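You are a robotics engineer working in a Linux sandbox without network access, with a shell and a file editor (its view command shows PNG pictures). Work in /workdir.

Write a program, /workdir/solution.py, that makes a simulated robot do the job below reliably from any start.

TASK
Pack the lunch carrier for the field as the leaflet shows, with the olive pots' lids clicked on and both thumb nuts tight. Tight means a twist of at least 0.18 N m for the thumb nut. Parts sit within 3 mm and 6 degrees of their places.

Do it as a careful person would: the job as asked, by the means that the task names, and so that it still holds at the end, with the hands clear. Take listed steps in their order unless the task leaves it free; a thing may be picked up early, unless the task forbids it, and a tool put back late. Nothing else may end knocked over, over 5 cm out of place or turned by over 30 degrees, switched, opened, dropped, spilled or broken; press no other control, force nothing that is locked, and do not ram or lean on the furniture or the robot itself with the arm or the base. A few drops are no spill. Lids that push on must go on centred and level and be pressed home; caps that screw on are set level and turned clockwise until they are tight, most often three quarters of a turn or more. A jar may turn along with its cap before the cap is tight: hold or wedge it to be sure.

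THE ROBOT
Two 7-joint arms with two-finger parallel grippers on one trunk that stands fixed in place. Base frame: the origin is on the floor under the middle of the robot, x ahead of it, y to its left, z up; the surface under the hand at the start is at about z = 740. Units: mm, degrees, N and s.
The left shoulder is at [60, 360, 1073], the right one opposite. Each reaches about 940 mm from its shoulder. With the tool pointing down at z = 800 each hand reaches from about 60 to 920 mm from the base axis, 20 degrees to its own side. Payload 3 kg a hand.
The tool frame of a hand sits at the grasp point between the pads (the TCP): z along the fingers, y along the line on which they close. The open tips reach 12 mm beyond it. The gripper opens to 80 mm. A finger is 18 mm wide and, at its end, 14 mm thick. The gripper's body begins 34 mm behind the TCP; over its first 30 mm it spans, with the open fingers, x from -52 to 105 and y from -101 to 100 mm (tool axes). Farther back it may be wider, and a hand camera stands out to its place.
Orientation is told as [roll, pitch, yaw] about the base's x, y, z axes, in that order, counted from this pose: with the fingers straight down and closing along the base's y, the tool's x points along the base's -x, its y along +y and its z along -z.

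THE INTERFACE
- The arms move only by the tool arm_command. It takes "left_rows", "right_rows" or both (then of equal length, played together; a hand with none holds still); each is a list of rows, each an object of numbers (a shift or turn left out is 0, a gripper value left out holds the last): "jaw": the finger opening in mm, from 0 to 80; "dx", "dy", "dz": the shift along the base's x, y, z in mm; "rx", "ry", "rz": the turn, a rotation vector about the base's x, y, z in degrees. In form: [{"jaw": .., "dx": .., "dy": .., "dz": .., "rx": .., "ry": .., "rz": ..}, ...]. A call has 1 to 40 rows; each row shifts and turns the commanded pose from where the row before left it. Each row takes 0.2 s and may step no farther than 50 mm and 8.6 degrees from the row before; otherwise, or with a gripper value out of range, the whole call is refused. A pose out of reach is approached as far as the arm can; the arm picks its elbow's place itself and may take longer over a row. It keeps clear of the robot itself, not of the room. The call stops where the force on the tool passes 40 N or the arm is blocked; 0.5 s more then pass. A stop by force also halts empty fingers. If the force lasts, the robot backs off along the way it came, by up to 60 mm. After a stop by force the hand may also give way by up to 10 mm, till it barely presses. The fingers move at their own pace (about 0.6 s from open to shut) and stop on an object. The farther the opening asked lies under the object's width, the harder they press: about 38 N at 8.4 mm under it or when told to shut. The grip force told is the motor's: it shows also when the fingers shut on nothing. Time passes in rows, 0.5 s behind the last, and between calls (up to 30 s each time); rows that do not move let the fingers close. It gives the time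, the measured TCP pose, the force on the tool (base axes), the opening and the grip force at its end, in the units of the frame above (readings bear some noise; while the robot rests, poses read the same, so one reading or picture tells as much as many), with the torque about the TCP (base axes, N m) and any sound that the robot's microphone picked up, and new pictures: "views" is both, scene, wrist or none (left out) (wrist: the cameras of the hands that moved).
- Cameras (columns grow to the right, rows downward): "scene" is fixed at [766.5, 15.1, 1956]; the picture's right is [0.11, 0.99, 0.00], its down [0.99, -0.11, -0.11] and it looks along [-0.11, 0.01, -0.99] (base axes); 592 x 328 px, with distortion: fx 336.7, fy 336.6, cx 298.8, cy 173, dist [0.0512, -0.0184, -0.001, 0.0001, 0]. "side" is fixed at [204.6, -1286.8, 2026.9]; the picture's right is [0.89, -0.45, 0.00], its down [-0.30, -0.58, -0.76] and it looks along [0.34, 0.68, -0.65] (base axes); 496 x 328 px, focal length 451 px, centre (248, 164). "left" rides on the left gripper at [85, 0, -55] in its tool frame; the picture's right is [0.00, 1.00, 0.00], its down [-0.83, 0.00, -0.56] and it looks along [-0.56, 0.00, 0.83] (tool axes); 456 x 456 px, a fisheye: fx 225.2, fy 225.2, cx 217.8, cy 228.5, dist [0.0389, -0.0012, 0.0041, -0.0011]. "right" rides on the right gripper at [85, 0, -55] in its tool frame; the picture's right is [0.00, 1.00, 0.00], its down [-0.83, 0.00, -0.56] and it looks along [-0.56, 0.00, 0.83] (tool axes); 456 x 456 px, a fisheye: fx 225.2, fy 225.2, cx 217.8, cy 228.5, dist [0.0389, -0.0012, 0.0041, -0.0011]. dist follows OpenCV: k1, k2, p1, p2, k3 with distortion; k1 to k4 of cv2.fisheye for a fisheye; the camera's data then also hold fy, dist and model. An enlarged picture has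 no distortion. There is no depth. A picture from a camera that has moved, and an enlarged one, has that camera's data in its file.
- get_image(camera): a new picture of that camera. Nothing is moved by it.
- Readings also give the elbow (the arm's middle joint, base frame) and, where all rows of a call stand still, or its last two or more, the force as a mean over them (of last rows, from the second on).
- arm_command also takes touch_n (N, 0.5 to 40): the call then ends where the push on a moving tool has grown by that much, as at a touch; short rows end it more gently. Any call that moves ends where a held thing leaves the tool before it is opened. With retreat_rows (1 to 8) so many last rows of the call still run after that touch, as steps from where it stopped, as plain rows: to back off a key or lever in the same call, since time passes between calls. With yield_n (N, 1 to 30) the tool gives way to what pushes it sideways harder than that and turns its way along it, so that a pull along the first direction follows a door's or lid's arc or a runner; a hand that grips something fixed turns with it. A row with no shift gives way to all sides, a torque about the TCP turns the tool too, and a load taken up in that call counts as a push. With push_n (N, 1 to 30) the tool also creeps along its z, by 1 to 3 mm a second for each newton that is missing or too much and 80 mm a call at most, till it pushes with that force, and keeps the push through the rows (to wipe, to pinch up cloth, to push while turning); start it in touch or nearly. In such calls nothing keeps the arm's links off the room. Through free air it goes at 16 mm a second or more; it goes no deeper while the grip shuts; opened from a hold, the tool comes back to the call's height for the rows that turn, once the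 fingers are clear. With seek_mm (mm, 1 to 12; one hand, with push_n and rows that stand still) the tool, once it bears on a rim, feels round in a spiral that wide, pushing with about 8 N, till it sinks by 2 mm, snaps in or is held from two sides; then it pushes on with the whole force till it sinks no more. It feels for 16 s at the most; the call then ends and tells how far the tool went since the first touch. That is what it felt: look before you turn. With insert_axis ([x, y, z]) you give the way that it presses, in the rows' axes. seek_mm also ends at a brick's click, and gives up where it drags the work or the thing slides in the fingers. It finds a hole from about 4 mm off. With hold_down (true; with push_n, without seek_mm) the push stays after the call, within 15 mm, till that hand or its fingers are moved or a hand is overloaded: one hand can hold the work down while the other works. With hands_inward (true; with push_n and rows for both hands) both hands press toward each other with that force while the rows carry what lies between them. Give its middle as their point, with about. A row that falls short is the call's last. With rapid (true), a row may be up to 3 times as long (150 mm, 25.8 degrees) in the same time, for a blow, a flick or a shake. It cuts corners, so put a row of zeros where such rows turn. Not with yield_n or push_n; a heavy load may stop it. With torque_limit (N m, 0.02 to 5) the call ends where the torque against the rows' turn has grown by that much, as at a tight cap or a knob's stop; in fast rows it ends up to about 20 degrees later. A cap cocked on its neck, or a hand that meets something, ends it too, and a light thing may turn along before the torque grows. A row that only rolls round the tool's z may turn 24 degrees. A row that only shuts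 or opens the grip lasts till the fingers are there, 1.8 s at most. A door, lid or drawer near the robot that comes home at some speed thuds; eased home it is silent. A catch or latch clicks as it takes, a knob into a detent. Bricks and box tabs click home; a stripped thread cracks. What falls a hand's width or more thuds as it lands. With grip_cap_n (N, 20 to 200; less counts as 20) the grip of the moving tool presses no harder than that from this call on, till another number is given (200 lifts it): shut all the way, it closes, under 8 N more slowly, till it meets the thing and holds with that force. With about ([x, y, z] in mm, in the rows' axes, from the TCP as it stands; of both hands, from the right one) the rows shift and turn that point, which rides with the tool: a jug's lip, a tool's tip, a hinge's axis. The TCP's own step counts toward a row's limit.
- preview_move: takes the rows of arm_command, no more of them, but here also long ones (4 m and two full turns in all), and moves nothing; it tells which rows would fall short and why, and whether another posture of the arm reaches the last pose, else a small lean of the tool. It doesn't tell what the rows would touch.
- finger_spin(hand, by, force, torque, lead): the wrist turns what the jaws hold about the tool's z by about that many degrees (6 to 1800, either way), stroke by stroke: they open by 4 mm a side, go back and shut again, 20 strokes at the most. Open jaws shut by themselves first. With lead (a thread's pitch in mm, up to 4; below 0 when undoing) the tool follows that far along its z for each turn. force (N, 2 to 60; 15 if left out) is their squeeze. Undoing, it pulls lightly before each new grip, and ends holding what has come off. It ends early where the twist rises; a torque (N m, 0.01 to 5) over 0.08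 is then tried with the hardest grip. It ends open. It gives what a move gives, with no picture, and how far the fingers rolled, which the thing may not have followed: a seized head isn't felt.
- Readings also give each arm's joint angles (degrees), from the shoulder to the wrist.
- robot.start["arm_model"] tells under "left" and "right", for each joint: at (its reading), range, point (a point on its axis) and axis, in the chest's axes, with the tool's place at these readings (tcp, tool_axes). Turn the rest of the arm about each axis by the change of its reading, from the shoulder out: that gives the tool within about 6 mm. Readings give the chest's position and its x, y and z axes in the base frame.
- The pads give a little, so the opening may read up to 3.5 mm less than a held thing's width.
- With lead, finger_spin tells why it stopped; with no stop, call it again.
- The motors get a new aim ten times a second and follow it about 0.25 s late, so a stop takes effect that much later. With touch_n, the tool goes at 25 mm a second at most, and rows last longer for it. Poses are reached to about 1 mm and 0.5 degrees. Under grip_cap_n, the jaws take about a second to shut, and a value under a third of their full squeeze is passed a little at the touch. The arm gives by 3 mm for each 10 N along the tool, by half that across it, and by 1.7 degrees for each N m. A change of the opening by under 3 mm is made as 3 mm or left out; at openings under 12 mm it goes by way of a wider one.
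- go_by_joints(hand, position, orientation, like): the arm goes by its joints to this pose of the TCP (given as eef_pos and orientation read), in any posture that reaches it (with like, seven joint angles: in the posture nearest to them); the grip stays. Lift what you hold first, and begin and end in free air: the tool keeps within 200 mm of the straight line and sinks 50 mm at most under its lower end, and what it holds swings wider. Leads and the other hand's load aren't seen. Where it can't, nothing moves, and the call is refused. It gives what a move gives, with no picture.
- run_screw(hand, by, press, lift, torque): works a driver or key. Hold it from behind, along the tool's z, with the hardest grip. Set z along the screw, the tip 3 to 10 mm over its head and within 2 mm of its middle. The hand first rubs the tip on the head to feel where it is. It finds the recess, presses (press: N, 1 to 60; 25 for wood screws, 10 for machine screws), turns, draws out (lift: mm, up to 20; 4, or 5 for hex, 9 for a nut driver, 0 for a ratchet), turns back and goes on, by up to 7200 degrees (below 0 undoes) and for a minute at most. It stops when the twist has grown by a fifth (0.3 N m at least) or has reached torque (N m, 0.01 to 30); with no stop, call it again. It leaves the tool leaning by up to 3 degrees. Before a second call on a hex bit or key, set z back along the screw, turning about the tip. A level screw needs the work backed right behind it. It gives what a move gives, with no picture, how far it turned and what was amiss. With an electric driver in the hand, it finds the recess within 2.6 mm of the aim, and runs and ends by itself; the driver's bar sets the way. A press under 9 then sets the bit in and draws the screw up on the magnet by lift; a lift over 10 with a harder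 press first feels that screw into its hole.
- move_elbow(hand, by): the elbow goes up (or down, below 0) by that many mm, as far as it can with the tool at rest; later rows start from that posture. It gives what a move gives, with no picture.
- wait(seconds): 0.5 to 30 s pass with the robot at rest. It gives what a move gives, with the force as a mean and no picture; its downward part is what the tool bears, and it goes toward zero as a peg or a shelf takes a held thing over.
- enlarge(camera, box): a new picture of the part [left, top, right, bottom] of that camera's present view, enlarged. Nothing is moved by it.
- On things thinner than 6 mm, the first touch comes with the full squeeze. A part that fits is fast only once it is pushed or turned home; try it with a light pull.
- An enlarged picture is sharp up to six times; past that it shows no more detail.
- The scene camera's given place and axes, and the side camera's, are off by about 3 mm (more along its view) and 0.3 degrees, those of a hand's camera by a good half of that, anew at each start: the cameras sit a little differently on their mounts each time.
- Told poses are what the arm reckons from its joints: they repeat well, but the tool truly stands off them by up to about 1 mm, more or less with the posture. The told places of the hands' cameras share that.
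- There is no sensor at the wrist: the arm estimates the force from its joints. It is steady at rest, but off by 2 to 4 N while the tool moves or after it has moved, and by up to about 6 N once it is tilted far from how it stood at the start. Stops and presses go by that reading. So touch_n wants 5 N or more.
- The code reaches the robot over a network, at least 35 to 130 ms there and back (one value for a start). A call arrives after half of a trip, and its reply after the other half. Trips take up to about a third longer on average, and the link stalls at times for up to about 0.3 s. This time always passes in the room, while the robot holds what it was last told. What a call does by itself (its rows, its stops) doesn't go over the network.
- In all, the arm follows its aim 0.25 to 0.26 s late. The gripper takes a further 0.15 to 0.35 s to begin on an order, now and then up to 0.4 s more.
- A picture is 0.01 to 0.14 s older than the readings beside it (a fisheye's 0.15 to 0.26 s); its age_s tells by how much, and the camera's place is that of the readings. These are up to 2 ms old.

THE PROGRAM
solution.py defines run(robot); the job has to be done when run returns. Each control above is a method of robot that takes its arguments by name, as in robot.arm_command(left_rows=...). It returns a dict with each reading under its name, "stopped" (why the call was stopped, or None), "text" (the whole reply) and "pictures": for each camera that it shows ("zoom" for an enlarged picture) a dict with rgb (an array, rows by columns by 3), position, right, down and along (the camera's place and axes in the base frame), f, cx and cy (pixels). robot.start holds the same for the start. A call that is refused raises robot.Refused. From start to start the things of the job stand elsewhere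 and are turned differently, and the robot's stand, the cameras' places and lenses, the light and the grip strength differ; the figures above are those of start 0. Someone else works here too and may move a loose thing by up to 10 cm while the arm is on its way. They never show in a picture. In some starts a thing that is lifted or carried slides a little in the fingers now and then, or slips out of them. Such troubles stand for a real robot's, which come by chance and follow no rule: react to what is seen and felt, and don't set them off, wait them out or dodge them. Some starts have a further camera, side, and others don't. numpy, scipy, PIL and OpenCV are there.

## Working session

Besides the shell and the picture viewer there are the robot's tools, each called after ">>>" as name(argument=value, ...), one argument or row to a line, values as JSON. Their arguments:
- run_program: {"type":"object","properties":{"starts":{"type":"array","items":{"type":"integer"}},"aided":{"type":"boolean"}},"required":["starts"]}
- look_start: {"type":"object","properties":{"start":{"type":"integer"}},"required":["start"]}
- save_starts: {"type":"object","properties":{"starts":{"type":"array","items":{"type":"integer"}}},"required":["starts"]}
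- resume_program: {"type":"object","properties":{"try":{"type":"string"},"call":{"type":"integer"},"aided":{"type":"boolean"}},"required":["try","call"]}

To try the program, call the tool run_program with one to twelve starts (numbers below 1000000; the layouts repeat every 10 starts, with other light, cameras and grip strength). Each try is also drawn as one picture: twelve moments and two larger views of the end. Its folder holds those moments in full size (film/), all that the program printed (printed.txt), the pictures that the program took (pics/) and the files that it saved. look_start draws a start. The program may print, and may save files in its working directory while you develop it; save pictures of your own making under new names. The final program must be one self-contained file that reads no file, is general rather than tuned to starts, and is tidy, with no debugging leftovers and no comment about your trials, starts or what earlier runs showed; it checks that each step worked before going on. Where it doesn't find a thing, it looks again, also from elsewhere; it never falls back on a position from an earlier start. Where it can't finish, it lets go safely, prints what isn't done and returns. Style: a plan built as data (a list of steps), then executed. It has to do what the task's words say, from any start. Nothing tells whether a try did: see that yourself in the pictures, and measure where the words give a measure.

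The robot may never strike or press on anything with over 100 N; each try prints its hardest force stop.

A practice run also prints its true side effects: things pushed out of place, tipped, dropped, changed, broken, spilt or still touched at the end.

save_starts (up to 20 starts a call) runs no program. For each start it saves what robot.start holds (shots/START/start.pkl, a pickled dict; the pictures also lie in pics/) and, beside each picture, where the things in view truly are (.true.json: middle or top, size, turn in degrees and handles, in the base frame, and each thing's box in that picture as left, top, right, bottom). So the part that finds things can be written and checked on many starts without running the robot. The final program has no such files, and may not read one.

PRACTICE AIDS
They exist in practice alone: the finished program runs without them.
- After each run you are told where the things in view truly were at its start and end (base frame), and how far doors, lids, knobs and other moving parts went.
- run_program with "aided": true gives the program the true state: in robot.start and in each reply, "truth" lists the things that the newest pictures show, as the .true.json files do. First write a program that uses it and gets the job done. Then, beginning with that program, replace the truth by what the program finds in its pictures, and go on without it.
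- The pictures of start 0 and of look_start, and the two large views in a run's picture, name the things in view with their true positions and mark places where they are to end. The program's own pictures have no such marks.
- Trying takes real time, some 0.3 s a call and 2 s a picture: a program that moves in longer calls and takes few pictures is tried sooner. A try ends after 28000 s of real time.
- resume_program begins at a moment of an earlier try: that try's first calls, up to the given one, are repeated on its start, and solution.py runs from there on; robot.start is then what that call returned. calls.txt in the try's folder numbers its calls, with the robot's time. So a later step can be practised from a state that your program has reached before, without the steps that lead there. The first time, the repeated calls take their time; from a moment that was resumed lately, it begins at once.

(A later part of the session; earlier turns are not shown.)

>>> run_program(
  starts=[28,33,37,40,41,42,43,44,45,46,47,48],
  aided=true,
)

```text
start 28: the program ran to its end; ended at 2055 s after 992 calls; force stops 0; side effects: none; picture: runs/030_start28/film.png
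truly, at the start (base frame, mm): carrier frame middle [810.0, 20.0, 835.0], turned -90.0 degrees; red lunch tin middle [850.0, 239.0, 767.0], turned -105.0 degrees; stuffed pepper middle [581.0, 349.0, 759.0], turned -68.0 degrees; stuffed pepper middle [685.0, 327.0, 759.0], turned -92.0 degrees; stuffed pepper middle [642.0, 201.0, 759.0], turned -18.0 degrees; stuffed pepper middle [656.0, 118.0, 759.0], turned -3.0 degrees; blue lunch tin middle [815.0, -180.0, 767.0], turned -90.0 degrees; olive pot middle [620.0, -189.0, 754.0], turned -116.0 degrees; olive pot middle [693.0, -177.0, 754.0], turned -92.0 degrees; cream lunch tin middle [854.0, 439.0, 767.0], turned -1.0 degrees; sesame bread ring middle [630.0, -59.0, 752.0], turned -105.0 degrees; carrier lid middle [812.0, -395.0, 751.0], turned -92.0 degrees; carrier handle middle [707.0, 122.0, 761.0], turned -91.0 degrees; olive pot lid middle [584.0, -268.0, 745.0], turned -89.0 degrees; olive pot lid middle [675.0, -272.0, 745.0], turned -81.0 degrees; thumb nut middle [604.0, -370.0, 746.0], turned -114.0 degrees
truly, at the end (base frame, mm): carrier frame middle [777.0, 6.0, 835.0], turned -90.0 degrees; red lunch tin middle [777.0, 6.0, 772.0], turned -90.0 degrees; stuffed pepper middle [803.0, -20.0, 771.0], turned -33.0 degrees; stuffed pepper middle [751.0, 32.0, 771.0], turned -29.0 degrees; blue lunch tin middle [777.0, 5.0, 822.0], turned -90.0 degrees; olive pot middle [778.0, -27.0, 816.0], turned 30.0 degrees; olive pot middle [776.0, 35.0, 816.0], turned -73.0 degrees; cream lunch tin middle [778.0, 6.0, 872.0], turned -90.0 degrees; sesame bread ring middle [777.0, 5.0, 864.0], turned 45.0 degrees; carrier lid middle [777.0, 6.0, 906.0], turned -55.0 degrees; carrier handle middle [644.0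, 90.0, 749.0], turned -27.0 degrees; olive pot lid middle [778.0, -27.0, 828.0], turned -54.0 degrees; olive pot lid middle [776.0, 35.0, 828.0], turned -61.0 degrees; thumb nut middle [604.0, -370.0, 746.0], turned -114.0 degrees; thumb nut middle [699.0, -416.0, 746.0], turned -75.0 degrees

put handle: the fallen handle has been moved
put handle: the fallen handle has been moved
gave up on: put handle
Not done: put handle; put right nut; tighten right nut; put left nut; tighten left nut
calls 992 real 1797 clock 2055.2

start 33: the program ran to its end; ended at 1825 s after 833 calls; force stops 0; side effects: none; picture: runs/030_start33/film.png
truly, at the start (base frame, mm): carrier frame middle [810.0, 20.0, 835.0], turned -90.0 degrees; red lunch tin middle [816.0, 222.0, 767.0], turned -88.0 degrees; stuffed pepper middle [666.0, 391.0, 759.0], turned -69.0 degrees; stuffed pepper middle [604.0, 282.0, 759.0], turned -31.0 degrees; stuffed pepper middle [696.0, 285.0, 759.0], turned -55.0 degrees; stuffed pepper middle [610.0, 135.0, 759.0], turned -61.0 degrees; blue lunch tin middle [819.0, -182.0, 767.0], turned -88.0 degrees; olive pot middle [620.0, -208.0, 754.0], turned -96.0 degrees; olive pot middle [697.0, -189.0, 754.0], turned -96.0 degrees; cream lunch tin middle [815.0, 455.0, 767.0], turned 8.0 degrees; sesame bread ring middle [658.0, -61.0, 752.0], turned -60.0 degrees; carrier lid middle [838.0, -392.0, 751.0], turned -87.0 degrees; carrier handle middle [683.0, 135.0, 761.0], turned -95.0 degrees; olive pot lid middle [603.0, -310.0, 745.0], turned -98.0 degrees; olive pot lid middle [684.0, -292.0, 745.0], turned -83.0 degrees; thumb nut middle [637.0, -426.0, 746.0], turned -122.0 degrees
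truly, at the end (base frame, mm): carrier frame middle [762.0, 2.0, 835.0], turned -88.0 degrees; red lunch tin middle [763.0, 2.0, 772.0], turned -88.0 degrees; stuffed pepper middle [735.0, 27.0, 771.0], turned -96.0 degrees; stuffed pepper middle [740.0, -22.0, 771.0], turned -53.0 degrees; stuffed pepper middle [788.0, 29.0, 771.0], turned -73.0 degrees; blue lunch tin middle [763.0, 2.0, 822.0], turned -88.0 degrees; olive pot middle [766.0, -29.0, 816.0], turned -89.0 degrees; olive pot middle [762.0, 33.0, 816.0], turned -89.0 degrees; cream lunch tin middle [815.0, 455.0, 767.0], turned 8.0 degrees; sesame bread ring middle [639.0, -102.0, 752.0], turned -61.0 degrees; carrier lid middle [838.0, -392.0, 751.0], turned -87.0 degrees; carrier handle middle [683.0, 135.0, 761.0], turned -95.0 degrees; olive pot lid middle [762.0, 33.0, 828.0], turned -76.0 degrees; olive pot lid middle [724.0, 1.0, 825.0], turned -158.0 degrees; thumb nut middle [637.0, -426.0, 746.0], turned -122.0 degrees; thumb nut middle [722.0, -379.0, 746.0], turned -91.0 degrees
o be found
put right pot's lid: no pot lid is to be found
gave up on: put right pot's lid
Not done: put right pot's lid; press right pot's lid; centre left pot's lid; centre right pot's lid; put cream
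calls 833 real 1613 clock 1825.2

start 37: the program ran to its end; ended at 963 s after 445 calls; force stops 0; side effects: none; picture: runs/030_start37/film.png
truly, at the start (base frame, mm): carrier frame middle [810.0, 20.0, 835.0], turned -90.0 degrees; red lunch tin middle [826.0, 219.0, 767.0], turned -89.0 degrees; stuffed pepper middle [625.0, 384.0, 759.0], turned -108.0 degrees; stuffed pepper middle [616.0, 295.0, 759.0], turned -65.0 degrees; stuffed pepper middle [632.0, 211.0, 759.0], turned -38.0 degrees; stuffed pepper middle [588.0, 98.0, 759.0], turned -7.0 degrees; blue lunch tin middle [830.0, -180.0, 767.0], turned -90.0 degrees; olive pot middle [626.0, -202.0, 754.0], turned -94.0 degrees; olive pot middle [700.0, -191.0, 754.0], turned -84.0 degrees; cream lunch tin middle [836.0, 402.0, 767.0], turned -6.0 degrees; sesame bread ring middle [617.0, -82.0, 752.0], turned -108.0 degrees; carrier lid middle [819.0, -391.0, 751.0], turned -98.0 degrees; carrier handle middle [700.0, 151.0, 761.0], turned -89.0 degrees; olive pot lid middle [620.0, -291.0, 745.0], turned -92.0 degrees; olive pot lid middle [700.0, -280.0, 745.0], turned -90.0 degrees; thumb nut middle [654.0, -414.0, 746.0], turned -87.0 degrees
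truly, at the end (base frame, mm): carrier frame middle [763.0, 2.0, 835.0], turned -88.0 degrees; red lunch tin middle [762.0, 3.0, 772.0], turned -88.0 degrees; stuffed pepper middle [737.0, 33.0, 771.0], turned -134.0 degrees; stuffed pepper middle [739.0, -25.0, 771.0], turned -88.0 degrees; stuffed pepper middle [790.0, 35.0, 771.0], turned -45.0 degrees; stuffed pepper middle [790.0, -23.0, 771.0], turned -10.0 degrees; blue lunch tin middle [768.0, -14.0, 844.0], turned -57.0 degrees; olive pot middle [626.0, -202.0, 754.0], turned -94.0 degrees; olive pot middle [700.0, -191.0, 754.0], turned -84.0 degrees; cream lunch tin middle [836.0, 402.0, 767.0], turned -6.0 degrees; sesame bread ring middle [617.0, -82.0, 752.0], turned -108.0 degrees; carrier lid middle [819.0, -391.0, 751.0], turned -98.0 degrees; carrier handle middle [700.0, 151.0, 761.0], turned -89.0 degrees; olive pot lid middle [620.0, -291.0, 745.0], turned -92.0 degrees; olive pot lid middle [700.0, -280.0, 745.0], turned -90.0 degrees; thumb nut middle [654.0, -414.0, 746.0], turned -87.0 degrees
blue tin is to be found
put blue tin: no blue tin is to be found
gave up on: put blue tin
Not done: put blue tin; put left pot; put right pot; put left pot's lid; press left pot's lid; put right pot's
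calls 445 real 887 clock 962.5

start 40: the program ran to its end; ended at 584 s after 264 calls; force stops 0; side effects: none; picture: runs/030_start40/film.png
truly, at the start (base frame, mm): carrier frame middle [810.0, 20.0, 835.0], turned -90.0 degrees; red lunch tin middle [911.0, 245.0, 767.0], turned -75.0 degrees; stuffed pepper middle [596.0, 341.0, 759.0], turned -81.0 degrees; stuffed pepper middle [594.0, 273.0, 759.0], turned -66.0 degrees; stuffed pepper middle [615.0, 200.0, 759.0], turned -50.0 degrees; stuffed pepper middle [697.0, 73.0, 759.0], turned -11.0 degrees; blue lunch tin middle [819.0, -183.0, 767.0], turned -94.0 degrees; olive pot middle [623.0, -159.0, 754.0], turned -91.0 degrees; olive pot middle [705.0, -142.0, 754.0], turned -98.0 degrees; cream lunch tin middle [784.0, 453.0, 767.0], turned 1.0 degrees; sesame bread ring middle [639.0, -29.0, 752.0], turned -78.0 degrees; carrier lid middle [821.0, -373.0, 751.0], turned -99.0 degrees; carrier handle middle [741.0, 219.0, 761.0], turned -64.0 degrees; olive pot lid middle [605.0, -294.0, 745.0], turned -93.0 degrees; olive pot lid middle [688.0, -289.0, 745.0], turned -112.0 degrees; thumb nut middle [607.0, -391.0, 746.0], turned -78.0 degrees
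truly, at the end (base frame, mm): carrier frame middle [762.0, 0.0, 835.0], turned -88.0 degrees; red lunch tin middle [761.0, 1.0, 772.0], turned -88.0 degrees; stuffed pepper middle [596.0, 341.0, 759.0], turned -81.0 degrees; stuffed pepper middle [594.0, 273.0, 759.0], turned -66.0 degrees; stuffed pepper middle [615.0, 200.0, 759.0], turned -50.0 degrees; stuffed pepper middle [790.0, -21.0, 775.0], turned -10.0 degrees; blue lunch tin middle [819.0, -183.0, 767.0], turned -94.0 degrees; olive pot middle [623.0, -159.0, 754.0], turned -91.0 degrees; olive pot middle [705.0, -142.0, 754.0], turned -98.0 degrees; cream lunch tin middle [784.0, 453.0, 767.0], turned 1.0 degrees; sesame bread ring middle [635.0, -64.0, 752.0], turned -83.0 degrees; carrier lid middle [821.0, -373.0, 751.0], turned -99.0 degrees; carrier handle middle [741.0, 219.0, 761.0], turned -64.0 degrees; olive pot lid middle [605.0, -294.0, 745.0], turned -93.0 degrees; olive pot lid middle [688.0, -289.0, 745.0], turned -112.0 degrees; thumb nut middle [607.0, -391.0, 746.0], turned -78.0 degrees
 far right pepper: there is no room to handle the pepper
gave up on: put far right pepper
Not done: put far right pepper; put far left pepper; put near right pepper; put near left pepper; put blue tin
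calls 264 real 555 clock 584.3

start 41: the program ran to its end; ended at 1574 s after 786 calls; force stops 0; side effects: none; picture: runs/030_start41/film.png
truly, at the start (base frame, mm): carrier frame middle [792.0, 19.0, 835.0], turned -90.0 degrees; red lunch tin middle [891.0, 228.0, 767.0], turned -90.0 degrees; stuffed pepper middle [709.0, 301.0, 759.0], turned -55.0 degrees; stuffed pepper middle [635.0, 285.0, 759.0], turned -104.0 degrees; stuffed pepper middle [582.0, 211.0, 759.0], turned -40.0 degrees; stuffed pepper middle [634.0, 97.0, 759.0], turned -32.0 degrees; blue lunch tin middle [819.0, -190.0, 767.0], turned -90.0 degrees; olive pot middle [635.0, -177.0, 754.0], turned -87.0 degrees; olive pot middle [704.0, -181.0, 754.0], turned -94.0 degrees; cream lunch tin middle [806.0, 446.0, 767.0], turned 20.0 degrees; sesame bread ring middle [646.0, -71.0, 752.0], turned -86.0 degrees; carrier lid middle [854.0, -396.0, 751.0], turned -79.0 degrees; carrier handle middle [700.0, 140.0, 761.0], turned -90.0 degrees; olive pot lid middle [611.0, -271.0, 745.0], turned -55.0 degrees; olive pot lid middle [703.0, -259.0, 745.0], turned -94.0 degrees; thumb nut middle [607.0, -344.0, 746.0], turned -110.0 degrees
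truly, at the end (base frame, mm): carrier frame middle [760.0, 2.0, 835.0], turned -89.0 degrees; red lunch tin middle [760.0, 2.0, 772.0], turned -89.0 degrees; stuffed pepper middle [733.0, 27.0, 771.0], turned -14.0 degrees; stuffed pepper middle [786.0, -24.0, 771.0], turned -35.0 degrees; blue lunch tin middle [760.0, 2.0, 822.0], turned -88.0 degrees; olive pot middle [761.0, -29.0, 816.0], turned -81.0 degrees; olive pot middle [758.0, 34.0, 816.0], turned -33.0 degrees; cream lunch tin middle [622.0, 64.0, 767.0], turned 40.0 degrees; sesame bread ring middle [646.0, -71.0, 752.0], turned -86.0 degrees; carrier lid middle [854.0, -396.0, 751.0], turned -79.0 degrees; carrier handle middle [700.0, 140.0, 761.0], turned -90.0 degrees; olive pot lid middle [761.0, -29.0, 828.0], turned -38.0 degrees; olive pot lid middle [758.0, 34.0, 828.0], turned -72.0 degrees; thumb nut middle [607.0, -344.0, 746.0], turned -110.0 degrees; thumb nut middle [674.0, -349.0, 746.0], turned -102.0 degrees
m tin is to be found
put cream tin: no cream tin is to be found
gave up on: put cream tin
Not done: put cream tin; slide cream tin; put bread; put carrier lid; put handle; put right nut; tighten right
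calls 786 real 1427 clock 1574.3

start 42: the program ran to its end; ended at 1013 s after 467 calls; force stops 0; side effects: none; picture: runs/030_start42/film.png
truly, at the start (base frame, mm): carrier frame middle [810.0, 20.0, 835.0], turned -90.0 degrees; red lunch tin middle [852.0, 233.0, 767.0], turned -81.0 degrees; stuffed pepper middle [609.0, 353.0, 759.0], turned -105.0 degrees; stuffed pepper middle [620.0, 273.0, 759.0], turned -85.0 degrees; stuffed pepper middle [611.0, 205.0, 759.0], turned -53.0 degrees; stuffed pepper middle [591.0, 97.0, 759.0], turned -62.0 degrees; blue lunch tin middle [821.0, -187.0, 767.0], turned -95.0 degrees; olive pot middle [598.0, -140.0, 754.0], turned -92.0 degrees; olive pot middle [667.0, -187.0, 754.0], turned -102.0 degrees; cream lunch tin middle [800.0, 452.0, 767.0], turned 24.0 degrees; sesame bread ring middle [618.0, -17.0, 752.0], turned -77.0 degrees; carrier lid middle [832.0, -388.0, 751.0], turned -102.0 degrees; carrier handle middle [710.0, 165.0, 761.0], turned -95.0 degrees; olive pot lid middle [585.0, -273.0, 745.0], turned -94.0 degrees; olive pot lid middle [667.0, -280.0, 745.0], turned -76.0 degrees; thumb nut middle [614.0, -369.0, 746.0], turned -107.0 degrees
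truly, at the end (base frame, mm): carrier frame middle [761.0, 2.0, 835.0], turned -88.0 degrees; red lunch tin middle [760.0, 2.0, 772.0], turned -88.0 degrees; stuffed pepper middle [679.0, 106.0, 761.0], turned -150.0 degrees; stuffed pepper middle [786.0, 29.0, 771.0], turned -98.0 degrees; stuffed pepper middle [788.0, -22.0, 771.0], turned -51.0 degrees; stuffed pepper middle [736.0, -24.0, 771.0], turned 121.0 degrees; blue lunch tin middle [821.0, -187.0, 767.0], turned -95.0 degrees; olive pot middle [598.0, -140.0, 754.0], turned -92.0 degrees; olive pot middle [667.0, -187.0, 754.0], turned -102.0 degrees; cream lunch tin middle [800.0, 452.0, 767.0], turned 24.0 degrees; sesame bread ring middle [618.0, -17.0, 752.0], turned -77.0 degrees; carrier lid middle [832.0, -388.0, 751.0], turned -102.0 degrees; carrier handle middle [710.0, 165.0, 761.0], turned -95.0 degrees; olive pot lid middle [585.0, -273.0, 745.0], turned -94.0 degrees; olive pot lid middle [667.0, -280.0, 745.0], turned -76.0 degrees; thumb nut middle [614.0, -369.0, 746.0], turned -107.0 degrees
 near left pepper: there is no room to handle the pepper
gave up on: put near left pepper
Not done: put near left pepper; put blue tin; put left pot; put right pot; put left pot's lid; press left pot'
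calls 467 real 942 clock 1012.8

start 43: the program ran to its end; ended at 1380 s after 695 calls; force stops 0; side effects: none; picture: runs/030_start43/film.png
truly, at the start (base frame, mm): carrier frame middle [810.0, 20.0, 835.0], turned -90.0 degrees; red lunch tin middle [816.0, 222.0, 767.0], turned -88.0 degrees; stuffed pepper middle [666.0, 391.0, 759.0], turned -69.0 degrees; stuffed pepper middle [604.0, 282.0, 759.0], turned -31.0 degrees; stuffed pepper middle [696.0, 285.0, 759.0], turned -55.0 degrees; stuffed pepper middle [610.0, 135.0, 759.0], turned -61.0 degrees; blue lunch tin middle [819.0, -182.0, 767.0], turned -88.0 degrees; olive pot middle [620.0, -208.0, 754.0], turned -96.0 degrees; olive pot middle [697.0, -189.0, 754.0], turned -96.0 degrees; cream lunch tin middle [815.0, 455.0, 767.0], turned 8.0 degrees; sesame bread ring middle [658.0, -61.0, 752.0], turned -60.0 degrees; carrier lid middle [838.0, -392.0, 751.0], turned -87.0 degrees; carrier handle middle [683.0, 135.0, 761.0], turned -95.0 degrees; olive pot lid middle [603.0, -310.0, 745.0], turned -98.0 degrees; olive pot lid middle [684.0, -292.0, 745.0], turned -83.0 degrees; thumb nut middle [637.0, -426.0, 746.0], turned -122.0 degrees
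truly, at the end (base frame, mm): carrier frame middle [762.0, 2.0, 835.0], turned -89.0 degrees; red lunch tin middle [762.0, 2.0, 772.0], turned 91.0 degrees; stuffed pepper middle [736.0, 26.0, 771.0], turned -118.0 degrees; stuffed pepper middle [788.0, 28.0, 771.0], turned -45.0 degrees; stuffed pepper middle [788.0, -24.0, 771.0], turned -74.0 degrees; stuffed pepper middle [737.0, -24.0, 771.0], turned -95.0 degrees; blue lunch tin middle [763.0, 1.0, 822.0], turned -89.0 degrees; olive pot middle [587.0, -204.0, 764.0], turned 147.0 degrees; olive pot middle [761.0, 32.0, 816.0], turned -90.0 degrees; cream lunch tin middle [815.0, 455.0, 767.0], turned 8.0 degrees; sesame bread ring middle [635.0, -99.0, 752.0], turned -61.0 degrees; carrier lid middle [838.0, -392.0, 751.0], turned -87.0 degrees; carrier handle middle [680.0, 135.0, 761.0], turned -94.0 degrees; olive pot lid middle [603.0, -310.0, 745.0], turned -98.0 degrees; olive pot lid middle [684.0, -293.0, 745.0], turned -82.0 degrees; thumb nut middle [637.0, -426.0, 746.0], turned -122.0 degrees
e pot is to be found
put right pot: no olive pot is to be found
gave up on: put right pot
Not done: put right pot; put left pot's lid; press left pot's lid; put right pot's lid; press right pot's lid;
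calls 695 real 1266 clock 1379.6

start 44: the program ran to its end; ended at 1562 s after 730 calls; force stops 0; side effects: none; picture: runs/030_start44/film.png
truly, at the start (base frame, mm): carrier frame middle [811.0, 20.0, 835.0], turned -92.0 degrees; red lunch tin middle [803.0, 230.0, 767.0], turned -89.0 degrees; stuffed pepper middle [644.0, 360.0, 759.0], turned -63.0 degrees; stuffed pepper middle [606.0, 291.0, 759.0], turned -78.0 degrees; stuffed pepper middle [624.0, 222.0, 759.0], turned -23.0 degrees; stuffed pepper middle [606.0, 144.0, 759.0], turned -30.0 degrees; blue lunch tin middle [819.0, -191.0, 767.0], turned -88.0 degrees; olive pot middle [601.0, -173.0, 754.0], turned -62.0 degrees; olive pot middle [700.0, -204.0, 754.0], turned -83.0 degrees; cream lunch tin middle [797.0, 435.0, 767.0], turned -16.0 degrees; sesame bread ring middle [654.0, -45.0, 752.0], turned -117.0 degrees; carrier lid middle [819.0, -373.0, 751.0], turned -88.0 degrees; carrier handle middle [687.0, 176.0, 761.0], turned -93.0 degrees; olive pot lid middle [592.0, -314.0, 745.0], turned -94.0 degrees; olive pot lid middle [703.0, -291.0, 745.0], turned -93.0 degrees; thumb nut middle [715.0, -421.0, 746.0], turned -88.0 degrees
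truly, at the end (base frame, mm): carrier frame middle [762.0, 2.0, 835.0], turned -91.0 degrees; red lunch tin middle [762.0, 2.0, 772.0], turned -91.0 degrees; stuffed pepper middle [736.0, 28.0, 771.0], turned -88.0 degrees; stuffed pepper middle [737.0, -23.0, 771.0], turned -99.0 degrees; stuffed pepper middle [789.0, 28.0, 771.0], turned -32.0 degrees; stuffed pepper middle [788.0, -23.0, 771.0], turned -36.0 degrees; blue lunch tin middle [762.0, 2.0, 822.0], turned -91.0 degrees; olive pot middle [761.0, -31.0, 816.0], turned -59.0 degrees; olive pot middle [762.0, 33.0, 816.0], turned -67.0 degrees; cream lunch tin middle [752.0, 21.0, 895.0], turned -100.0 degrees; sesame bread ring middle [632.0, -74.0, 752.0], turned -113.0 degrees; carrier lid middle [819.0, -373.0, 751.0], turned -88.0 degrees; carrier handle middle [687.0, 176.0, 761.0], turned -93.0 degrees; olive pot lid middle [761.0, -31.0, 828.0], turned -76.0 degrees; olive pot lid middle [762.0, 33.0, 828.0], turned -66.0 degrees; thumb nut middle [715.0, -421.0, 746.0], turned -88.0 degrees
m tin is to be found
put cream tin: no cream tin is to be found
gave up on: put cream tin
Not done: put cream tin; slide cream tin; put bread; put carrier lid; put handle; put right nut; tighten right
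calls 730 real 1404 clock 1562.0

start 45: the program ran to its end; ended at 2718 s after 1270 calls; force stops 0; side effects: none; picture: runs/030_start45/film.png
truly, at the start (base frame, mm): carrier frame middle [810.0, 20.0, 835.0], turned -90.0 degrees; red lunch tin middle [846.0, 258.0, 767.0], turned -85.0 degrees; stuffed pepper middle [630.0, 368.0, 759.0], turned -96.0 degrees; stuffed pepper middle [600.0, 299.0, 759.0], turned -102.0 degrees; stuffed pepper middle [692.0, 299.0, 759.0], turned -72.0 degrees; stuffed pepper middle [630.0, 137.0, 759.0], turned -48.0 degrees; blue lunch tin middle [848.0, -185.0, 767.0], turned -88.0 degrees; olive pot middle [631.0, -198.0, 754.0], turned -91.0 degrees; olive pot middle [732.0, -204.0, 754.0], turned -107.0 degrees; cream lunch tin middle [789.0, 454.0, 767.0], turned 10.0 degrees; sesame bread ring middle [660.0, -50.0, 752.0], turned -105.0 degrees; carrier lid middle [802.0, -393.0, 751.0], turned -89.0 degrees; carrier handle middle [700.0, 131.0, 761.0], turned -81.0 degrees; olive pot lid middle [599.0, -290.0, 745.0], turned -99.0 degrees; olive pot lid middle [688.0, -298.0, 745.0], turned -89.0 degrees; thumb nut middle [635.0, -412.0, 746.0], turned -109.0 degrees
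truly, at the end (base frame, mm): carrier frame middle [759.0, 4.0, 835.0], turned -86.0 degrees; red lunch tin middle [760.0, 4.0, 772.0], turned -86.0 degrees; stuffed pepper middle [736.0, -25.0, 771.0], turned -127.0 degrees; stuffed pepper middle [783.0, 32.0, 771.0], turned -118.0 degrees; stuffed pepper middle [788.0, -20.0, 771.0], turned -93.0 degrees; stuffed pepper middle [733.0, 28.0, 771.0], turned -73.0 degrees; blue lunch tin middle [759.0, 4.0, 822.0], turned 94.0 degrees; olive pot middle [761.0, -26.0, 816.0], turned -88.0 degrees; olive pot middle [756.0, 35.0, 816.0], turned -86.0 degrees; cream lunch tin middle [693.0, 138.0, 769.0], turned 68.0 degrees; sesame bread ring middle [631.0, -89.0, 752.0], turned -104.0 degrees; carrier lid middle [802.0, -393.0, 751.0], turned -89.0 degrees; carrier handle middle [703.0, 212.0, 761.0], turned 0.0 degrees; olive pot lid middle [761.0, -26.0, 828.0], turned 63.0 degrees; olive pot lid middle [756.0, 35.0, 828.0], turned -75.0 degrees; thumb nut middle [635.0, -412.0, 746.0], turned -109.0 degrees
m tin is to be found
put cream tin: no cream tin is to be found
gave up on: put cream tin
Not done: put cream tin; slide cream tin; put bread; put carrier lid; put handle; put right nut; tighten right
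calls 1270 real 2365 clock 2718.1

start 46: the program ran to its end; ended at 768 s after 381 calls; force stops 0; side effects: none; picture: runs/030_start46/film.png
truly, at the start (base frame, mm): carrier frame middle [810.0, 20.0, 835.0], turned -90.0 degrees; red lunch tin middle [823.0, 232.0, 767.0], turned -88.0 degrees; stuffed pepper middle [689.0, 281.0, 759.0], turned -82.0 degrees; stuffed pepper middle [598.0, 270.0, 759.0], turned -71.0 degrees; stuffed pepper middle [592.0, 199.0, 759.0], turned -43.0 degrees; stuffed pepper middle [601.0, 98.0, 759.0], turned -9.0 degrees; blue lunch tin middle [851.0, -192.0, 767.0], turned -89.0 degrees; olive pot middle [604.0, -209.0, 754.0], turned -86.0 degrees; olive pot middle [700.0, -206.0, 754.0], turned -87.0 degrees; cream lunch tin middle [859.0, 417.0, 767.0], turned 3.0 degrees; sesame bread ring middle [634.0, -65.0, 752.0], turned -72.0 degrees; carrier lid middle [824.0, -415.0, 751.0], turned -99.0 degrees; carrier handle middle [699.0, 127.0, 761.0], turned -78.0 degrees; olive pot lid middle [615.0, -280.0, 745.0], turned -90.0 degrees; olive pot lid middle [704.0, -290.0, 745.0], turned -83.0 degrees; thumb nut middle [696.0, -414.0, 746.0], turned -97.0 degrees
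truly, at the end (base frame, mm): carrier frame middle [763.0, 1.0, 835.0], turned -89.0 degrees; red lunch tin middle [762.0, 1.0, 772.0], turned 91.0 degrees; stuffed pepper middle [736.0, -25.0, 771.0], turned -107.0 degrees; stuffed pepper middle [735.0, 27.0, 771.0], turned -90.0 degrees; stuffed pepper middle [787.0, 27.0, 771.0], turned -53.0 degrees; stuffed pepper middle [788.0, -24.0, 771.0], turned -13.0 degrees; blue lunch tin middle [595.0, -146.0, 780.0], turned -174.0 degrees; olive pot middle [592.0, -243.0, 754.0], turned -110.0 degrees; olive pot middle [719.0, -228.0, 754.0], turned -117.0 degrees; cream lunch tin middle [859.0, 417.0, 767.0], turned 3.0 degrees; sesame bread ring middle [634.0, -64.0, 752.0], turned -72.0 degrees; carrier lid middle [824.0, -415.0, 751.0], turned -99.0 degrees; carrier handle middle [721.0, 189.0, 761.0], turned -135.0 degrees; olive pot lid middle [616.0, -305.0, 745.0], turned -65.0 degrees; olive pot lid middle [704.0, -290.0, 745.0], turned -83.0 degrees; thumb nut middle [696.0, -414.0, 746.0], turned -97.0 degrees
lue tin has been moved
put blue tin: the blue tin has been moved
gave up on: put blue tin
Not done: put blue tin; put left pot; put right pot; put left pot's lid; press left pot's lid; put right pot's
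calls 381 real 710 clock 768.3

start 47: the program ran to its end; ended at 563 s after 291 calls; force stops 0; side effects: none; picture: runs/030_start47/film.png
truly, at the start (base frame, mm): carrier frame middle [810.0, 20.0, 835.0], turned -90.0 degrees; red lunch tin middle [826.0, 219.0, 767.0], turned -89.0 degrees; stuffed pepper middle [625.0, 384.0, 759.0], turned -108.0 degrees; stuffed pepper middle [616.0, 295.0, 759.0], turned -65.0 degrees; stuffed pepper middle [632.0, 211.0, 759.0], turned -38.0 degrees; stuffed pepper middle [588.0, 98.0, 759.0], turned -7.0 degrees; blue lunch tin middle [830.0, -180.0, 767.0], turned -90.0 degrees; olive pot middle [626.0, -202.0, 754.0], turned -94.0 degrees; olive pot middle [700.0, -191.0, 754.0], turned -84.0 degrees; cream lunch tin middle [836.0, 402.0, 767.0], turned -6.0 degrees; sesame bread ring middle [617.0, -82.0, 752.0], turned -108.0 degrees; carrier lid middle [819.0, -391.0, 751.0], turned -98.0 degrees; carrier handle middle [700.0, 151.0, 761.0], turned -89.0 degrees; olive pot lid middle [620.0, -291.0, 745.0], turned -92.0 degrees; olive pot lid middle [700.0, -280.0, 745.0], turned -90.0 degrees; thumb nut middle [654.0, -414.0, 746.0], turned -87.0 degrees
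truly, at the end (base frame, mm): carrier frame middle [810.0, 21.0, 835.0], turned -91.0 degrees; red lunch tin middle [754.0, 103.0, 808.0], turned -55.0 degrees; stuffed pepper middle [625.0, 384.0, 759.0], turned -108.0 degrees; stuffed pepper middle [616.0, 295.0, 759.0], turned -65.0 degrees; stuffed pepper middle [632.0, 211.0, 759.0], turned -38.0 degrees; stuffed pepper middle [588.0, 98.0, 759.0], turned -7.0 degrees; blue lunch tin middle [830.0, -180.0, 767.0], turned -90.0 degrees; olive pot middle [626.0, -202.0, 754.0], turned -94.0 degrees; olive pot middle [700.0, -191.0, 754.0], turned -84.0 degrees; cream lunch tin middle [836.0, 402.0, 767.0], turned -6.0 degrees; sesame bread ring middle [617.0, -82.0, 752.0], turned -108.0 degrees; carrier lid middle [819.0, -391.0, 751.0], turned -98.0 degrees; carrier handle middle [692.0, 156.0, 761.0], turned -92.0 degrees; olive pot lid middle [620.0, -291.0, 745.0], turned -92.0 degrees; olive pot lid middle [700.0, -280.0, 745.0], turned -90.0 degrees; thumb nut middle [654.0, -414.0, 746.0], turned -87.0 degrees
 no red tin is to be found
put red tin: no red tin is to be found
gave up on: put red tin
Not done: put red tin; slide red tin; put far right pepper; put far left pepper; put near right pepper; put ne
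calls 291 real 561 clock 563.2

start 48: the program ran to its end; ended at 2192 s after 936 calls; force stops 0; side effects: none; picture: runs/030_start48/film.png
truly, at the start (base frame, mm): carrier frame middle [810.0, 20.0, 835.0], turned -90.0 degrees; red lunch tin middle [850.0, 239.0, 767.0], turned -105.0 degrees; stuffed pepper middle [581.0, 349.0, 759.0], turned -68.0 degrees; stuffed pepper middle [685.0, 327.0, 759.0], turned -92.0 degrees; stuffed pepper middle [642.0, 201.0, 759.0], turned -18.0 degrees; stuffed pepper middle [656.0, 118.0, 759.0], turned -3.0 degrees; blue lunch tin middle [815.0, -180.0, 767.0], turned -90.0 degrees; olive pot middle [620.0, -189.0, 754.0], turned -116.0 degrees; olive pot middle [693.0, -177.0, 754.0], turned -92.0 degrees; cream lunch tin middle [854.0, 439.0, 767.0], turned -1.0 degrees; sesame bread ring middle [630.0, -59.0, 752.0], turned -105.0 degrees; carrier lid middle [812.0, -395.0, 751.0], turned -92.0 degrees; carrier handle middle [707.0, 122.0, 761.0], turned -91.0 degrees; olive pot lid middle [584.0, -268.0, 745.0], turned -89.0 degrees; olive pot lid middle [675.0, -272.0, 745.0], turned -81.0 degrees; thumb nut middle [604.0, -370.0, 746.0], turned -114.0 degrees
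truly, at the end (base frame, mm): carrier frame middle [779.0, 3.0, 835.0], turned -94.0 degrees; red lunch tin middle [779.0, 3.0, 772.0], turned -94.0 degrees; stuffed pepper middle [755.0, 29.0, 771.0], turned -97.0 degrees; stuffed pepper middle [751.0, -22.0, 771.0], turned -125.0 degrees; stuffed pepper middle [807.0, 27.0, 771.0], turned -32.0 degrees; stuffed pepper middle [804.0, -25.0, 771.0], turned -11.0 degrees; blue lunch tin middle [779.0, 3.0, 822.0], turned -94.0 degrees; olive pot middle [778.0, -28.0, 816.0], turned -117.0 degrees; olive pot middle [782.0, 35.0, 816.0], turned -75.0 degrees; cream lunch tin middle [780.0, 3.0, 872.0], turned -94.0 degrees; sesame bread ring middle [779.0, 3.0, 864.0], turned -107.0 degrees; carrier lid middle [780.0, 4.0, 906.0], turned -51.0 degrees; carrier handle middle [779.0, 2.0, 938.0], turned -94.0 degrees; olive pot lid middle [778.0, -28.0, 828.0], turned -82.0 degrees; olive pot lid middle [782.0, 35.0, 828.0], turned -64.0 degrees; thumb nut middle [774.0, -76.0, 928.0], turned -77.0 degrees
put right pot: the olive pot has been moved
put bread: the bread has been moved
put handle: INJ handle
put right nut: INJ thumb nut
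calls 936 real 2343 clock 2191.8
```

```bash
cd /workdir; for r in runs/030_*; do echo "--- $r"; grep -E "key|INJECT|LANDED|TORQUE|^[a-z]" $r/dbg.txt | grep -v "^Not done" | cut -c1-150 | uniq | head -14; done
```

```text
--- runs/030_start28
  key 78072725 True
put far right pepper: the pepper has been moved
  INJECT pepper short 43
  LANDED [([753.0, 2.0, 786.0], 0)]
put far right pepper: INJ pepper
put left pot: the olive pot has left the fingers
  INJECT olive pot over 111
  LANDED [([761.0, -29.0, 816.0], 0), ([760.0, 31.0, 816.0], 0)]
put right pot: INJ olive pot
put right pot's lid: the pot lid has left the fingers
  INJECT bread short 8
  LANDED [([771.0, 0.0, 864.0], 0)]
put bread: INJ bread
  INJECT carrier lid short 20
--- runs/030_start33
  key 72417417 True
put blue tin: the blue tin has left the fingers
put blue tin: the blue tin has been moved
  INJECT blue tin over 136
  LANDED [([762.0, 2.0, 822.0], 0)]
put blue tin: INJ blue tin
  INJECT pot lid short 68
  LANDED [([721.0, 1.0, 824.0], 133)]
put left pot's lid: INJ pot lid
put right pot's lid: no pot lid is to be found
gave up on: put right pot's lid
--- runs/030_start37
  key 72855175 True
  INJECT blue tin short 21
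  LANDED [([768.0, -14.0, 844.0], 50)]
put blue tin: INJ blue tin
put blue tin: no blue tin is to be found
gave up on: put blue tin
--- runs/030_start40
  key 66656127 True
  INJECT pepper over 101
  LANDED [([790.0, -21.0, 775.0], 50)]
put far right pepper: INJ pepper
put far right pepper: there is no room to handle the pepper
gave up on: put far right pepper
--- runs/030_start41
  key 66350306 True
  INJECT red tin short 10
  LANDED [([820.0, 16.0, 772.0], 0)]
put red tin: INJ red tin
put red tin: the red tin has been moved
  INJECT pepper over 44
  LANDED [([785.0, 28.0, 771.0], 0), ([786.0, -25.0, 771.0], 0)]
put far left pepper: INJ pepper
  INJECT cream tin short 62
  LANDED [([754.0, 49.0, 943.0], 33)]
put cream tin: INJ cream tin
put cream tin: no cream tin is to be found
gave up on: put cream tin
--- runs/030_start42
  key 66398730 True
  INJECT pepper short 3
  LANDED [([784.0, -21.0, 771.0], 0)]
put far right pepper: INJ pepper
  INJECT pepper over 108
  LANDED [([786.0, 29.0, 771.0], 0), ([788.0, -23.0, 771.0], 0), ([735.0, -24.0, 771.0], 0)]
put near right pepper: INJ pepper
  INJECT pepper short 29
  LANDED [([679.0, 106.0, 761.0], 172), ([786.0, 29.0, 771.0], 0), ([788.0, -22.0, 771.0], 0), ([736.0, -24.0, 771.0], 0)]
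put near left pepper: INJ pepper
put near left pepper: there is no room to handle the pepper
gave up on: put near left pepper
--- runs/030_start43
  key 70503100 True
  INJECT red tin short 87
  LANDED [([805.0, 196.0, 767.0], 0)]
put red tin: INJ red tin
  INJECT pepper over 51
  LANDED [([789.0, -24.0, 771.0], 0)]
put far right pepper: INJ pepper
  INJECT pepper over 91
  LANDED [([735.0, 26.0, 771.0], 0), ([788.0, 27.0, 771.0], 0), ([787.0, -24.0, 771.0], 0), ([736.0, -24.0, 771.0], 0)]
put near left pepper: INJ pepper
  INJECT olive pot short 34
  LANDED [([761.0, 32.0, 816.0], 0)]
put right pot: INJ olive pot
put right pot: no olive pot is to be found
--- runs/030_start44
  key 69931624 True
  INJECT red tin over 166
  LANDED [([810.0, 17.0, 888.0], 12)]
put red tin: INJ red tin
  INJECT cream tin short 26
  LANDED [([752.0, 21.0, 895.0], 49)]
put cream tin: INJ cream tin
put cream tin: no cream tin is to be found
gave up on: put cream tin
--- runs/030_start45
  key 51910183 True
  INJECT pepper over 36
  LANDED [([787.0, -22.0, 771.0], 0)]
put far right pepper: INJ pepper
  INJECT blue tin short 72
  LANDED [([793.0, -62.0, 951.0], 13)]
put blue tin: INJ blue tin
  INJECT olive pot over 111
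  LANDED [([763.0, -28.0, 816.0], 0), ([760.0, 34.0, 816.0], 0)]
put right pot: INJ olive pot
put left pot's lid: the pot lid doesn't stay in its place
  INJECT pot lid over 43
  LANDED [([762.0, -26.0, 829.0], 0), ([756.0, 35.0, 828.0], 0)]
put right pot's lid: INJ pot lid
--- runs/030_start46
  key 77928246 True
  INJECT red tin short 74
  LANDED [([754.0, 159.0, 767.0], 0)]
put red tin: INJ red tin
  INJECT blue tin short 38
  LANDED [([595.0, -146.0, 780.0], 14)]
put blue tin: INJ blue tin
put blue tin: the blue tin has been moved
gave up on: put blue tin
--- runs/030_start47
  key 68190198 True
  INJECT red tin short 22
  LANDED [([754.0, 103.0, 808.0], 77)]
put red tin: INJ red tin
put red tin: no red tin is to be found
gave up on: put red tin
--- runs/030_start48
  key 65251165 True
put right pot: the olive pot has been moved
put bread: the bread has been moved
  INJECT handle short 56
  LANDED [([617.0, 17.0, 749.0], 98)]
put handle: INJ handle
  INJECT thumb nut short 8
  LANDED [([757.0, -163.0, 746.0], 0)]
put right nut: INJ thumb nut
  TORQUE -0.01
  TORQUE -0.02
  TORQUE 0.37
  TORQUE 0.02
  TORQUE 0.00
```

```bash
cd /workdir && cat dev/losses.py; python3 dev/losses.py 0 2>&1 | cut -c1-170 | tail -50
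```

```text
import re,sys,glob
for f in sorted(x for a in sys.argv[1:] for x in glob.glob(f'/workdir/runs/{a}*/texts.txt')):
    B=re.split(r'\n(?=#\d+ )',open(f).read()); g=lambda k,b:(re.search(k+r': (.*)',b) or [0,''])[1]; held=None
    for b in B:
        h='left' if 'left' in b.split('\n')[0] else 'right'; gap=g(h+'_finger_gap',b)
        if not gap: continue
        if 'grip_cap_n' in b.split('\n')[0]: held=(h,float(gap),float(g('clock',b)),g(h+'_eef_pos',b))
        elif not re.search(r'None\)',b.split('\n')[0]): held=None
        elif held and held[0]==h and (abs(float(gap)-held[1])>3 or 'left the tool' in b):
            print(f.split('/')[3],b.split()[0],held[1],held[3],'after',round(float(g('clock',b))-held[2],1),'at',g(h+'_eef_pos',b),gap,g('stopped',b)[:18],g('heard',b)); held=None
027_start1 #73 37.8 [634.6, 285.1, 772.9] after 6.5 at [651.8, 255.0, 979.1] 42.8  thud
027_start1 #90 37.8 [708.9, 300.8, 773.6] after 6.5 at [718.3, 266.7, 978.7] 42.5  thud
027_start1 #107 4.7 [833.3, 252.1, 787.9] after 6.7 at [827.7, 217.7, 993.8] 14.8  thud
027_start1 #124 4.7 [802.7, 382.2, 787.4] after 6.7 at [801.9, 348.8, 994.0] 14.8  thud
027_start1 #143 24.5 [607.6, -344.8, 756.5] after 6.5 at [623.1, -312.3, 962.5] 31.7  thud
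027_start1 #177 47.2 [703.9, -180.6, 772.0] after 7.4 at [717.6, -147.9, 978.2] 51.8  thud
027_start1 #195 53.6 [610.4, -270.5, 756.0] after 6.5 at [629.5, -241.4, 961.8] 58.7  thud
027_start1 #210 24.5 [646.2, -70.8, 759.0] after 6.5 at [676.1, -51.5, 965.1] 14.8  thud
027_start1 #225 4.3 [765.4, -213.9, 788.0] after 6.7 at [768.9, -179.5, 992.9] 14.4  thud
027_start1 #241 25.6 [853.8, -395.6, 763.7] after 6.4 at [846.0, -351.9, 970.1] 31.3  thud
027_start2 #30 14.1 [710.1, 165.3, 777.7] after 6.6 at [730.5, 136.4, 984.5] 26.0  thud
027_start2 #88 37.6 [608.6, 352.9, 773.1] after 6.5 at [626.5, 323.1, 979.2] 42.7  thud
027_start2 #114 4.6 [801.2, 388.6, 788.2] after 6.5 at [801.6, 353.4, 994.0] 14.5  thud
027_start2 #130 25.3 [614.3, -369.0, 755.9] after 6.5 at [629.9, -337.9, 962.1] 32.3  thud
027_start2 #178 53.7 [666.4, -280.7, 755.4] after 6.4 at [682.0, -249.5, 961.8] 58.5  thud
027_start2 #195 53.7 [585.7, -273.3, 755.5] after 6.5 at [606.6, -245.1, 961.2] 58.7  thud
027_start2 #225 4.6 [760.9, -206.9, 788.3] after 7.2 at [768.9, -173.7, 995.6] 14.5  thud
027_start2 #239 25.3 [830.7, -389.0, 764.0] after 6.7 at [829.2, -353.8, 969.3] 31.5  thud
027_start3 #28 14.1 [683.1, 135.0, 778.9] after 6.4 at [708.4, 110.5, 984.4] 26.2  thud
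027_start3 #45 37.7 [610.2, 135.9, 772.8] after 6.4 at [640.3, 118.3, 979.0] 42.7  thud
027_start3 #94 37.7 [665.9, 391.2, 773.4] after 6.4 at [678.6, 358.7, 979.1] 42.5  thud
027_start3 #108 4.6 [759.8, 246.6, 788.5] after 6.4 at [767.0, 212.6, 994.2] 14.6  thud
027_start3 #153 46.9 [696.7, -189.6, 771.9] after 6.4 at [713.9, -157.9, 979.0] 52.0  thud
027_start3 #196 54.6 [602.7, -310.2, 755.4] after 6.3 at [620.9, -280.6, 960.8] 59.5  thud
027_start3 #240 25.3 [837.9, -391.9, 764.1] after 6.4 at [834.6, -358.3, 969.8] 31.5  thud
027_start5 #54 38.1 [691.9, 298.4, 773.4] after 6.4 at [705.4, 265.5, 978.6] 42.9  thud
027_start5 #68 38.1 [600.7, 299.2, 773.1] after 6.6 at [621.9, 270.4, 979.4] 42.9  thud
027_start5 #85 37.8 [624.5, 368.7, 773.6] after 6.6 at [640.5, 337.7, 979.5] 42.9  thud
027_start5 #102 4.6 [785.5, 277.9, 788.2] after 6.5 at [788.4, 243.2, 994.4] 14.6  thud
027_start5 #148 47.0 [731.8, -204.0, 771.7] after 6.5 at [742.5, -171.5, 978.3] 52.2  thud
027_start5 #181 54.4 [598.6, -290.2, 755.7] after 7.3 at [618.1, -262.0, 961.1] 59.4  thud
027_start5 #196 25.0 [660.1, -50.1, 759.0] after 6.8 at [692.3, -36.0, 965.3] 14.9  thud
027_start6 #30 14.1 [698.3, 126.8, 778.3] after 6.5 at [723.1, 102.1, 983.4] 26.0  thud
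027_start6 #47 37.8 [600.8, 98.5, 773.3] after 6.5 at [633.7, 85.0, 979.4] 42.6  thud
027_start6 #78 37.8 [689.0, 280.8, 773.6] after 6.5 at [703.4, 248.3, 978.8] 43.5  thud
027_start6 #92 37.8 [597.8, 270.3, 773.1] after 7.0 at [620.2, 243.3, 978.9] 42.6  thud
027_start6 #151 47.0 [700.2, -206.1, 771.9] after 6.5 at [715.8, -174.5, 978.2] 52.1  thud
027_start6 #165 47.0 [604.2, -208.8, 772.0] after 6.6 at [627.4, -182.4, 978.4] 52.1  thud
027_start6 #182 54.4 [703.9, -289.9, 754.8] after 6.7 at [715.6, -257.2, 961.1] 59.2  thud
027_start6 #196 54.2 [615.0, -279.9, 755.4] after 6.5 at [634.3, -250.5, 961.5] 59.2  thud
027_start6 #226 4.6 [792.7, -217.7, 788.1] after 6.7 at [794.8, -181.9, 994.6] 14.7  thud
027_start6 #243 25.4 [824.3, -414.6, 764.2] after 6.5 at [823.0, -380.5, 970.4] 31.5  thud
028_start24 #744 26.4 [715.4, -421.0, 755.2] after 7.1 at [613.3, 54.5, 991.4] 3.2  thud
028_start34 #75 4.6 [744.4, 254.9, 788.4] after 5.6 at [753.3, 46.3, 994.3] 0.0  
028_start34 #358 47.3 [599.6, -168.6, 771.8] after 1.6 at [600.0, -168.3, 822.4] 42.7  
028_start38 #546 13.9 [775.6, 209.2, 777.2] after 1.4 at [774.9, 209.1, 825.7] 0.0  
030_start28 #380 46.9 [689.7, -180.1, 771.8] after 1.5 at [689.3, -180.4, 822.2] 41.1  
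030_start28 #585 54.4 [583.4, -261.9, 755.0] after 3.1 at [582.9, -261.7, 930.6] 46.2  thud
030_start28 #954 13.9 [779.7, 18.0, 966.8] after 7.9 at [714.4, 195.2, 984.7] 0.0  thud
030_start33 #252 4.4 [761.4, -208.2, 788.0] after 1.4 at [761.2, -209.0, 833.6] 0.0  
```

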